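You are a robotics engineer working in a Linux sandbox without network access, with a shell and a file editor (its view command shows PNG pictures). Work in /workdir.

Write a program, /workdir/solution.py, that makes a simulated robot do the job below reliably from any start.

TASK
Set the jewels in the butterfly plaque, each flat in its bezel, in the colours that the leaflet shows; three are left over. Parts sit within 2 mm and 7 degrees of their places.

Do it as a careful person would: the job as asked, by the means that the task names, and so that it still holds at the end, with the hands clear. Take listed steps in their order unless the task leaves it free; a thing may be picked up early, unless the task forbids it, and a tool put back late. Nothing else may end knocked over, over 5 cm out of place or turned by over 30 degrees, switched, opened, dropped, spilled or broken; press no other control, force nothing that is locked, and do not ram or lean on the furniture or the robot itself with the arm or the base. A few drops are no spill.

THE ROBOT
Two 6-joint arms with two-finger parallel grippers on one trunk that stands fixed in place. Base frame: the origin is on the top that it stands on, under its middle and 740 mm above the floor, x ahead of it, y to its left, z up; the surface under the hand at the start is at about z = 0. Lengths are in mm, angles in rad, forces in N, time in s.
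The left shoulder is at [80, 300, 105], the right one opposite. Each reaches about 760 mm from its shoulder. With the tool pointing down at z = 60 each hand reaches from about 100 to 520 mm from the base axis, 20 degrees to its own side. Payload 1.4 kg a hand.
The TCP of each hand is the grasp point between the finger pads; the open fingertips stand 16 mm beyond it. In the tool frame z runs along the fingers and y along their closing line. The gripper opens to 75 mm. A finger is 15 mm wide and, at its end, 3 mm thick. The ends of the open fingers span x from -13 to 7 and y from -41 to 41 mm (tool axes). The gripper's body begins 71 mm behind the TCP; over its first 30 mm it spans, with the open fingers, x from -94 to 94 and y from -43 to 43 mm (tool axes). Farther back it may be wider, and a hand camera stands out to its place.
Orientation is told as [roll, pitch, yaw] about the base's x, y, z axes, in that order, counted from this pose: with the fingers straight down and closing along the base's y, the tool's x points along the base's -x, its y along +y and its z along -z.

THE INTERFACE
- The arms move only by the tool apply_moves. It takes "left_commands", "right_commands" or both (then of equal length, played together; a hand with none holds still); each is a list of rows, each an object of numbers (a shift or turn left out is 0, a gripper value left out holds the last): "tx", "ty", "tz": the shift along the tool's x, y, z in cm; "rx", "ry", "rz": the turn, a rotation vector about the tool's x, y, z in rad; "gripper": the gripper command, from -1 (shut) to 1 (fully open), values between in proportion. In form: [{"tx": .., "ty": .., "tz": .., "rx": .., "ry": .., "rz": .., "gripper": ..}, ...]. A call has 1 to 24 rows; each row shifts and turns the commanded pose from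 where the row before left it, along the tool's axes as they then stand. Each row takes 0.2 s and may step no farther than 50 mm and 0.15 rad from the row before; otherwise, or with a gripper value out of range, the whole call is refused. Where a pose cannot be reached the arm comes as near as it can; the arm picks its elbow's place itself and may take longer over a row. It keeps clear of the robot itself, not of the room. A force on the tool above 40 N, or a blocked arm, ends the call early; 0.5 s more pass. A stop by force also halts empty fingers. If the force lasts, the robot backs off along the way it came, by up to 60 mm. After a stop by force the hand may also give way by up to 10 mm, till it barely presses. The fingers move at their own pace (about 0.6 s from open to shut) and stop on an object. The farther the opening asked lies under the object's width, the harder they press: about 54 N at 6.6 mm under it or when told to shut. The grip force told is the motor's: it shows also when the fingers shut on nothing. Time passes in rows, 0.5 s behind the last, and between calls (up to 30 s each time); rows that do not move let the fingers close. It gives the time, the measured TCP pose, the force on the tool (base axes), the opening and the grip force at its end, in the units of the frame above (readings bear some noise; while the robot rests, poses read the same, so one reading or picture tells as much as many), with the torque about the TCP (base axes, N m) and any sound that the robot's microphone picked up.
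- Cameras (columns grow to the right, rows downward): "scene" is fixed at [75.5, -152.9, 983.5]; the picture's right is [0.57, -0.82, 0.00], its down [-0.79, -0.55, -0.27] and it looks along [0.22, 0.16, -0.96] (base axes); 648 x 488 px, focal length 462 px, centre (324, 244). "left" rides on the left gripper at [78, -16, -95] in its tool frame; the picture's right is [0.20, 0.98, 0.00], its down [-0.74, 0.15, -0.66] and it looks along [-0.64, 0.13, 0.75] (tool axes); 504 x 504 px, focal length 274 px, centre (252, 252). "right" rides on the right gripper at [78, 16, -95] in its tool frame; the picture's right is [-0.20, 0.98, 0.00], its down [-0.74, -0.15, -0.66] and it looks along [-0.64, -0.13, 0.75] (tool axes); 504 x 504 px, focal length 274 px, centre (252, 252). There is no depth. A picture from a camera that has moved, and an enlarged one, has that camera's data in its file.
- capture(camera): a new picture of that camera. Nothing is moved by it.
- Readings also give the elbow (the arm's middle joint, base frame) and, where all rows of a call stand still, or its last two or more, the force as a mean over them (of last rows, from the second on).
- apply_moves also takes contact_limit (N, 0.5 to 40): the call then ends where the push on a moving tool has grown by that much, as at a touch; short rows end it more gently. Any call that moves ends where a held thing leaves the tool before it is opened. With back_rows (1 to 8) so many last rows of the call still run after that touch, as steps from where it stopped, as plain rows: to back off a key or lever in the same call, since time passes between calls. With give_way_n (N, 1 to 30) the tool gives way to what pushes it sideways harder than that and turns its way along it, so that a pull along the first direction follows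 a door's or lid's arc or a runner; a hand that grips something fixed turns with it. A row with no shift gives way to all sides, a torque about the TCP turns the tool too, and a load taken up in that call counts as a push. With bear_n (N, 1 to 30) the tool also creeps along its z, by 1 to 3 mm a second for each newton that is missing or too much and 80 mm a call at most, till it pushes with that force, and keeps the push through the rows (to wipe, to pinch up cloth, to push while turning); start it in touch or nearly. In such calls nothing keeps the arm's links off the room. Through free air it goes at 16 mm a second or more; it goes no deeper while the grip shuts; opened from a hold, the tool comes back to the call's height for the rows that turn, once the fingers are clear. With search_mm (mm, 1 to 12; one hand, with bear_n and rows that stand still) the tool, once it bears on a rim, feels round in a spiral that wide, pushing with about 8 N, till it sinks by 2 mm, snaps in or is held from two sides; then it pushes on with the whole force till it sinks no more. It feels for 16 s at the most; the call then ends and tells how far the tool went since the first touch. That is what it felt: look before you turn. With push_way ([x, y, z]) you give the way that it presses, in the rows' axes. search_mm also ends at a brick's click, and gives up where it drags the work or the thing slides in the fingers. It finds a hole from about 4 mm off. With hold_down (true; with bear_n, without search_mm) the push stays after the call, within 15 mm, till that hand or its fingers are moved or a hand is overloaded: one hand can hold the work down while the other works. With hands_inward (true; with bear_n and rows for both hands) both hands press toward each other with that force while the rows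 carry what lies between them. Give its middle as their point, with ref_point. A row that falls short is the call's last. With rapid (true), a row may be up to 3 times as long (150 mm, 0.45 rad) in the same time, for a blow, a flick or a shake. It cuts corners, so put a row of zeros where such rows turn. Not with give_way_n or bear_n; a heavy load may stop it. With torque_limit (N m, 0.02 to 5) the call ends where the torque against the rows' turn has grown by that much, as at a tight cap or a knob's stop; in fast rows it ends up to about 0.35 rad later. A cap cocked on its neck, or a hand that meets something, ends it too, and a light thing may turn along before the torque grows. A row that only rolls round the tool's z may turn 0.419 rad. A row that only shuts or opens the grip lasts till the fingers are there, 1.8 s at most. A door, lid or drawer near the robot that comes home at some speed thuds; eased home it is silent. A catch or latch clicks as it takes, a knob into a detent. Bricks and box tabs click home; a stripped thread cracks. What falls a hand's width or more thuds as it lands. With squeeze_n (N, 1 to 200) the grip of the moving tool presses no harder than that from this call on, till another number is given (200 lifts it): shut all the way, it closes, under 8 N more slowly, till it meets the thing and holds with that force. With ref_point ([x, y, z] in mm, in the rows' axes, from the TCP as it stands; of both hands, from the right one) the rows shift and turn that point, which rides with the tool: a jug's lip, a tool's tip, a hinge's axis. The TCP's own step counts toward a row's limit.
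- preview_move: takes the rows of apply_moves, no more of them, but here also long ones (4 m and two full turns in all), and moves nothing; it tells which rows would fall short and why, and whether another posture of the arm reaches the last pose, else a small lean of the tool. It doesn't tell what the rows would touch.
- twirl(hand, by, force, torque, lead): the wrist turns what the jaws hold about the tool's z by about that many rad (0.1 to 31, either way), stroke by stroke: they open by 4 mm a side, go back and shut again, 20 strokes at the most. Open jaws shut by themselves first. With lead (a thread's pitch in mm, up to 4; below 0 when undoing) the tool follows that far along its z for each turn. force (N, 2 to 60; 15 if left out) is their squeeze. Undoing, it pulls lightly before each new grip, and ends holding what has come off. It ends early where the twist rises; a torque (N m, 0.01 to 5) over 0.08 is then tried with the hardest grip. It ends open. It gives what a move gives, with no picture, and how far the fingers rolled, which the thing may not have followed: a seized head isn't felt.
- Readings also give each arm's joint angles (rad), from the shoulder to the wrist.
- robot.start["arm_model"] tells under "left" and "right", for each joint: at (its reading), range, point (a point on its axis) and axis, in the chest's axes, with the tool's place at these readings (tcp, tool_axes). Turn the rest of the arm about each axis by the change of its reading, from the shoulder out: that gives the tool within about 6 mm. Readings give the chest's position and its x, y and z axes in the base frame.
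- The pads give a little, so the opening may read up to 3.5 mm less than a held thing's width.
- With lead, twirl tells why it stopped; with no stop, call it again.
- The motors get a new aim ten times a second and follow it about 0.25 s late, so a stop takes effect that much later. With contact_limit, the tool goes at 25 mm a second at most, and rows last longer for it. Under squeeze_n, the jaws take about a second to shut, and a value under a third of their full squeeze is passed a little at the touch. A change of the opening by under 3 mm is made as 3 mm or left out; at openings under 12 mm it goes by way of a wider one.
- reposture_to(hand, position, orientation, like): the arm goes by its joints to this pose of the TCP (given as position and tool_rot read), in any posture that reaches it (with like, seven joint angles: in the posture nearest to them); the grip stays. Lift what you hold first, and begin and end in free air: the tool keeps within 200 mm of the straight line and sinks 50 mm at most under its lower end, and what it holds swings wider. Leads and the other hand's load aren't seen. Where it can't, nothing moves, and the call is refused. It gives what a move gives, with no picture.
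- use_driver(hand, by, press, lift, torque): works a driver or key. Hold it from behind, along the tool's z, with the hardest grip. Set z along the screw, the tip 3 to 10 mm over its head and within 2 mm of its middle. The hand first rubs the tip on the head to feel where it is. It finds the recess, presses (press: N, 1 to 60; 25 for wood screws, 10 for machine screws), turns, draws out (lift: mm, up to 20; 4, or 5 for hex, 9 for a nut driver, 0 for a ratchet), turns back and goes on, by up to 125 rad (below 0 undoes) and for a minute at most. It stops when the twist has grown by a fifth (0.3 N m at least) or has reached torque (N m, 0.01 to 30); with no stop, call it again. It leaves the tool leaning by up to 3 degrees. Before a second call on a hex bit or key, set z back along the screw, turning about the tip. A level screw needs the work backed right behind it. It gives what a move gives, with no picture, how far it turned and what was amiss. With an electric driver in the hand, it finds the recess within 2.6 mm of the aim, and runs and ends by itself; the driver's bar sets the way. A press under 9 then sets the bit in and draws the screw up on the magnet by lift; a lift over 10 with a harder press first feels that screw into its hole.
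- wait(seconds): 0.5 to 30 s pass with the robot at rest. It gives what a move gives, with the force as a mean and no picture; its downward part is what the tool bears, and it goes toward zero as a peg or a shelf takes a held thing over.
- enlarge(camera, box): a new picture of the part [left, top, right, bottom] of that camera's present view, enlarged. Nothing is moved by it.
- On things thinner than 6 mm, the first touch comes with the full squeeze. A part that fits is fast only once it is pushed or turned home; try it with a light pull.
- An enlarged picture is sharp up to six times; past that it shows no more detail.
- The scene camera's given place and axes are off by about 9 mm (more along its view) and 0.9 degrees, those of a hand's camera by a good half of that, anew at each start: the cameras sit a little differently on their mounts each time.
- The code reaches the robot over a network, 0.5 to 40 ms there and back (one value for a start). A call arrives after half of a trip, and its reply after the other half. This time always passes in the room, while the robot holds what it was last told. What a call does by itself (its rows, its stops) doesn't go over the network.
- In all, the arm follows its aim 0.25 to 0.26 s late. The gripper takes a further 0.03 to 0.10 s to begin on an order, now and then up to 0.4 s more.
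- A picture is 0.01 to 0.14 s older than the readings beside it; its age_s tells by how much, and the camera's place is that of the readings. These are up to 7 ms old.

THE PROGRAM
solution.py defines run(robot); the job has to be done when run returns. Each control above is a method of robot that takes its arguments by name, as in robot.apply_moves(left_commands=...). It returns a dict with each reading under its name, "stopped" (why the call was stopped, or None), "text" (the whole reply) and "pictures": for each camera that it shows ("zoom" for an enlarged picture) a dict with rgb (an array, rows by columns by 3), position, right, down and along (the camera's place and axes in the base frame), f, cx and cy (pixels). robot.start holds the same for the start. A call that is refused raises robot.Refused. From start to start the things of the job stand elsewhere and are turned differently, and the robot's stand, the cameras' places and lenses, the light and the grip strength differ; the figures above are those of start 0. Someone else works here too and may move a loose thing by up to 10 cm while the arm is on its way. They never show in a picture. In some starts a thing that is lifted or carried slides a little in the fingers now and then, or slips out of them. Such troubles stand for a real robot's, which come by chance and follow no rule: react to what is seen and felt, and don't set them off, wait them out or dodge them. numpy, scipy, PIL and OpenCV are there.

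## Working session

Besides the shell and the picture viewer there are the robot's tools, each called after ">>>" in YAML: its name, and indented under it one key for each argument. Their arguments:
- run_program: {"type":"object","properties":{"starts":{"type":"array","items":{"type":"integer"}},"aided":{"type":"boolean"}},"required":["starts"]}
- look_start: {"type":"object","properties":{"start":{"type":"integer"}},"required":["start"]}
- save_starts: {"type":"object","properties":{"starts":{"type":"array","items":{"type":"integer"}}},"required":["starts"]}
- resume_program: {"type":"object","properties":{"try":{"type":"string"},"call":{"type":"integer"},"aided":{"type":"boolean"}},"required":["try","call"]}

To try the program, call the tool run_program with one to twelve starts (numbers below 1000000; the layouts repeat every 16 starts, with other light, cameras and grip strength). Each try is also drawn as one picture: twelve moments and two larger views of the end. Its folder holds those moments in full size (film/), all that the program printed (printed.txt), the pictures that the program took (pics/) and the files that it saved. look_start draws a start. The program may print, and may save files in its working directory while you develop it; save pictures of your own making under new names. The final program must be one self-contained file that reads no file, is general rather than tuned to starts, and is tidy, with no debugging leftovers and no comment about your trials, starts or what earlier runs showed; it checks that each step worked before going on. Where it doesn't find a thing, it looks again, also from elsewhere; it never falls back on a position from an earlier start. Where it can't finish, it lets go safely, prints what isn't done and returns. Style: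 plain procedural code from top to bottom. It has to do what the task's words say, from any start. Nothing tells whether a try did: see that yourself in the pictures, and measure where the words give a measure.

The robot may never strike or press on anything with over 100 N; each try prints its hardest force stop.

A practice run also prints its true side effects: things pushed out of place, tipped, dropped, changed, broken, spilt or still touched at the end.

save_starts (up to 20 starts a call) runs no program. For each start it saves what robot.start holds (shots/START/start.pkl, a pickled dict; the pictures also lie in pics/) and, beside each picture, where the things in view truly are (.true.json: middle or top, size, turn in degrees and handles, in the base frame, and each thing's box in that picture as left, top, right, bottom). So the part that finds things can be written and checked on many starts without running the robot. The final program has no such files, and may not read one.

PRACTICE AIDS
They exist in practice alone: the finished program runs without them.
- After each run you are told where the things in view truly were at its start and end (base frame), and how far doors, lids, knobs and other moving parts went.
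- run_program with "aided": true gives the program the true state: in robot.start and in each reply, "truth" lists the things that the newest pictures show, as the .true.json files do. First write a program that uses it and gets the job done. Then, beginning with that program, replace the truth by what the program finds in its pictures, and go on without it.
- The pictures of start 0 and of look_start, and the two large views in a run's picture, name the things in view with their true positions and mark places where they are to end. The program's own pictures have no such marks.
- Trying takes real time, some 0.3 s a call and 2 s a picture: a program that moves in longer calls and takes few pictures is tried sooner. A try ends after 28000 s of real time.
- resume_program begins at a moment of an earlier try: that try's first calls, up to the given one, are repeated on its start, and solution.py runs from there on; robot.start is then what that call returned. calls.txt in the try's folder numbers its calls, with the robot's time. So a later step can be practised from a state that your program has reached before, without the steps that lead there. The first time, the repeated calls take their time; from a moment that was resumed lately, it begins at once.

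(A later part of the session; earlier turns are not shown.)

View /workdir/tmp/ends30.png

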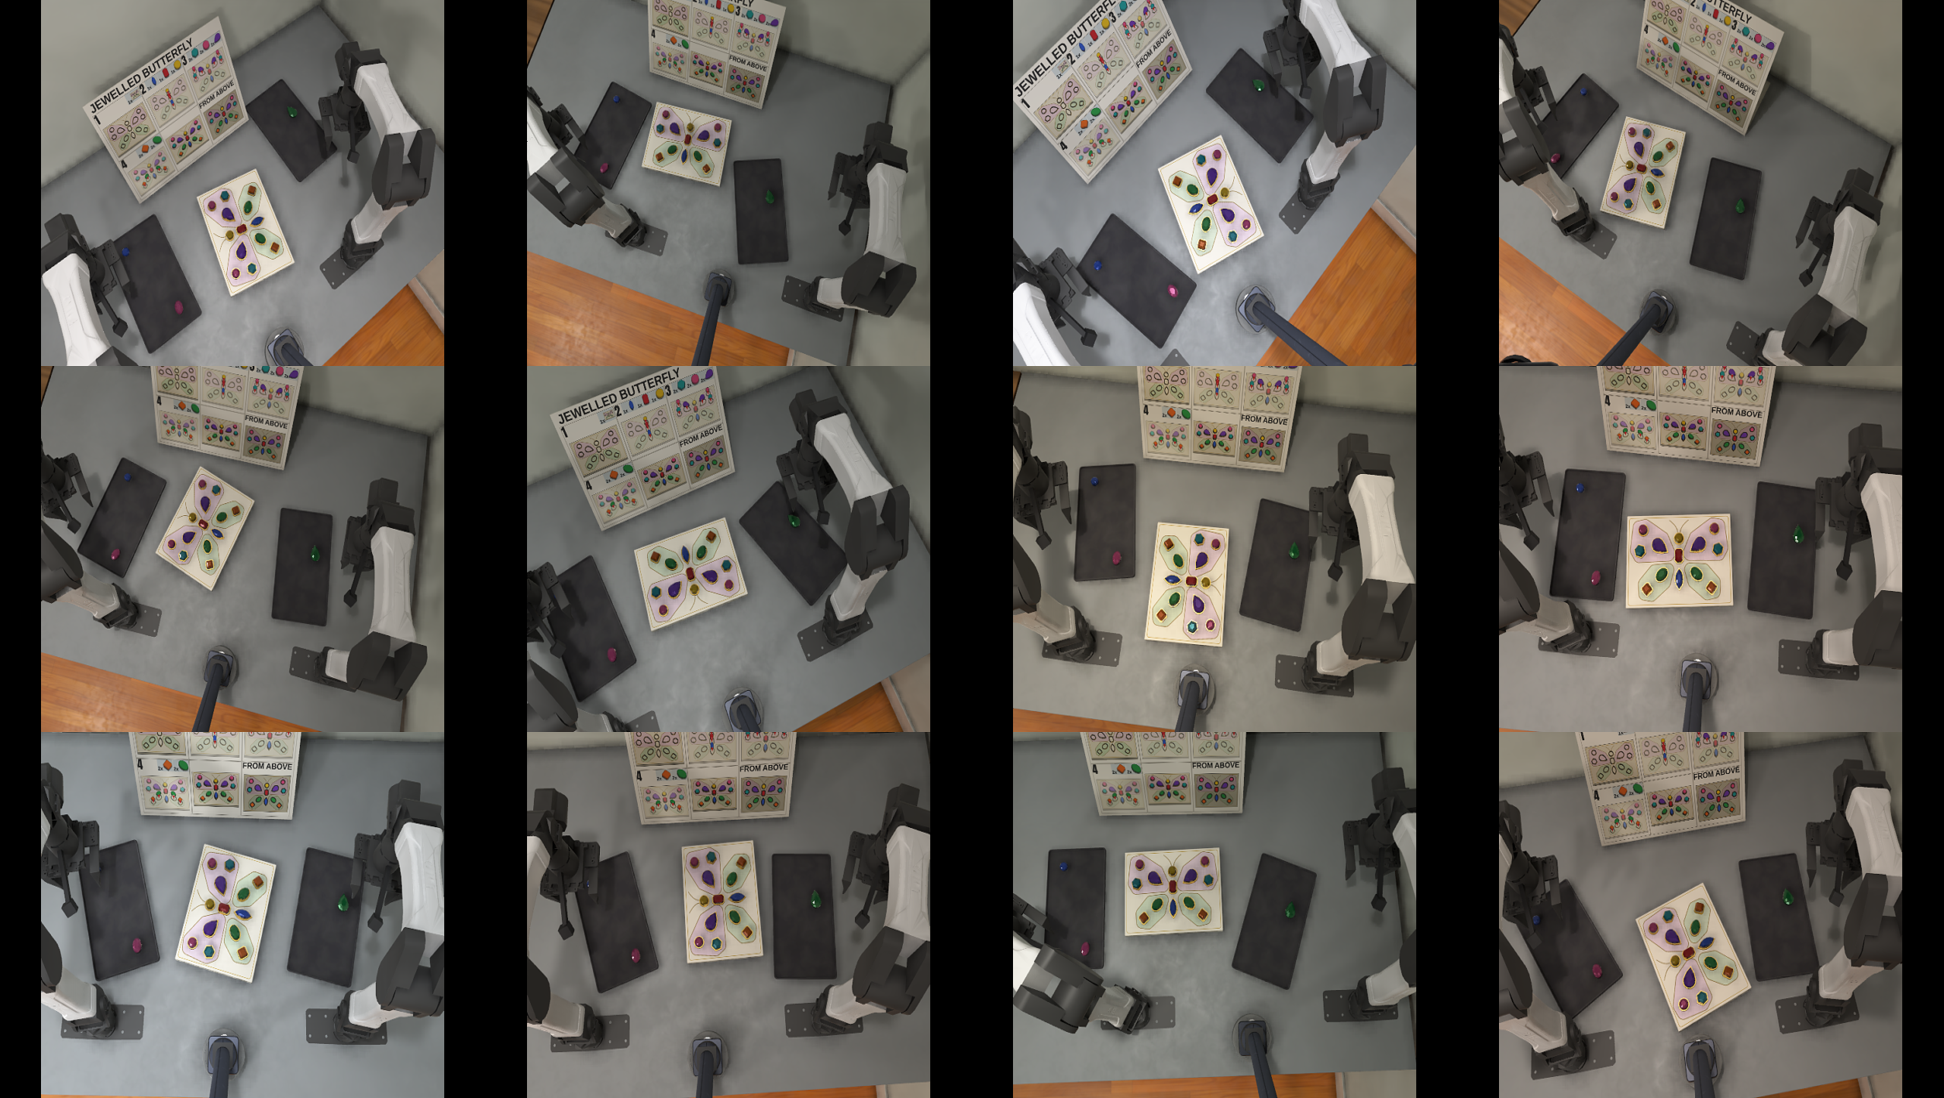

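View /workdir/runs/030_start229/film.png

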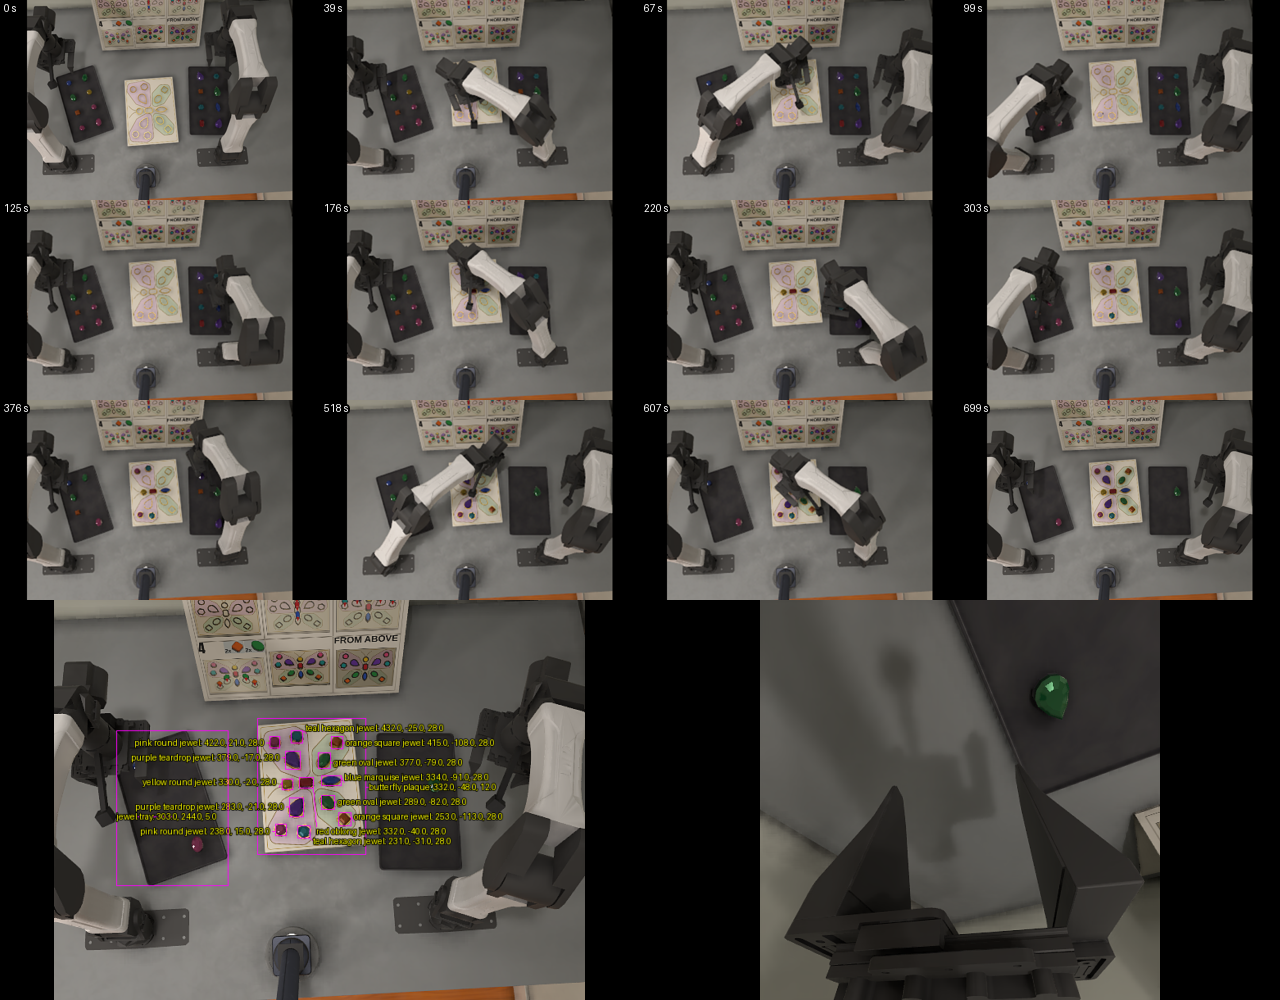

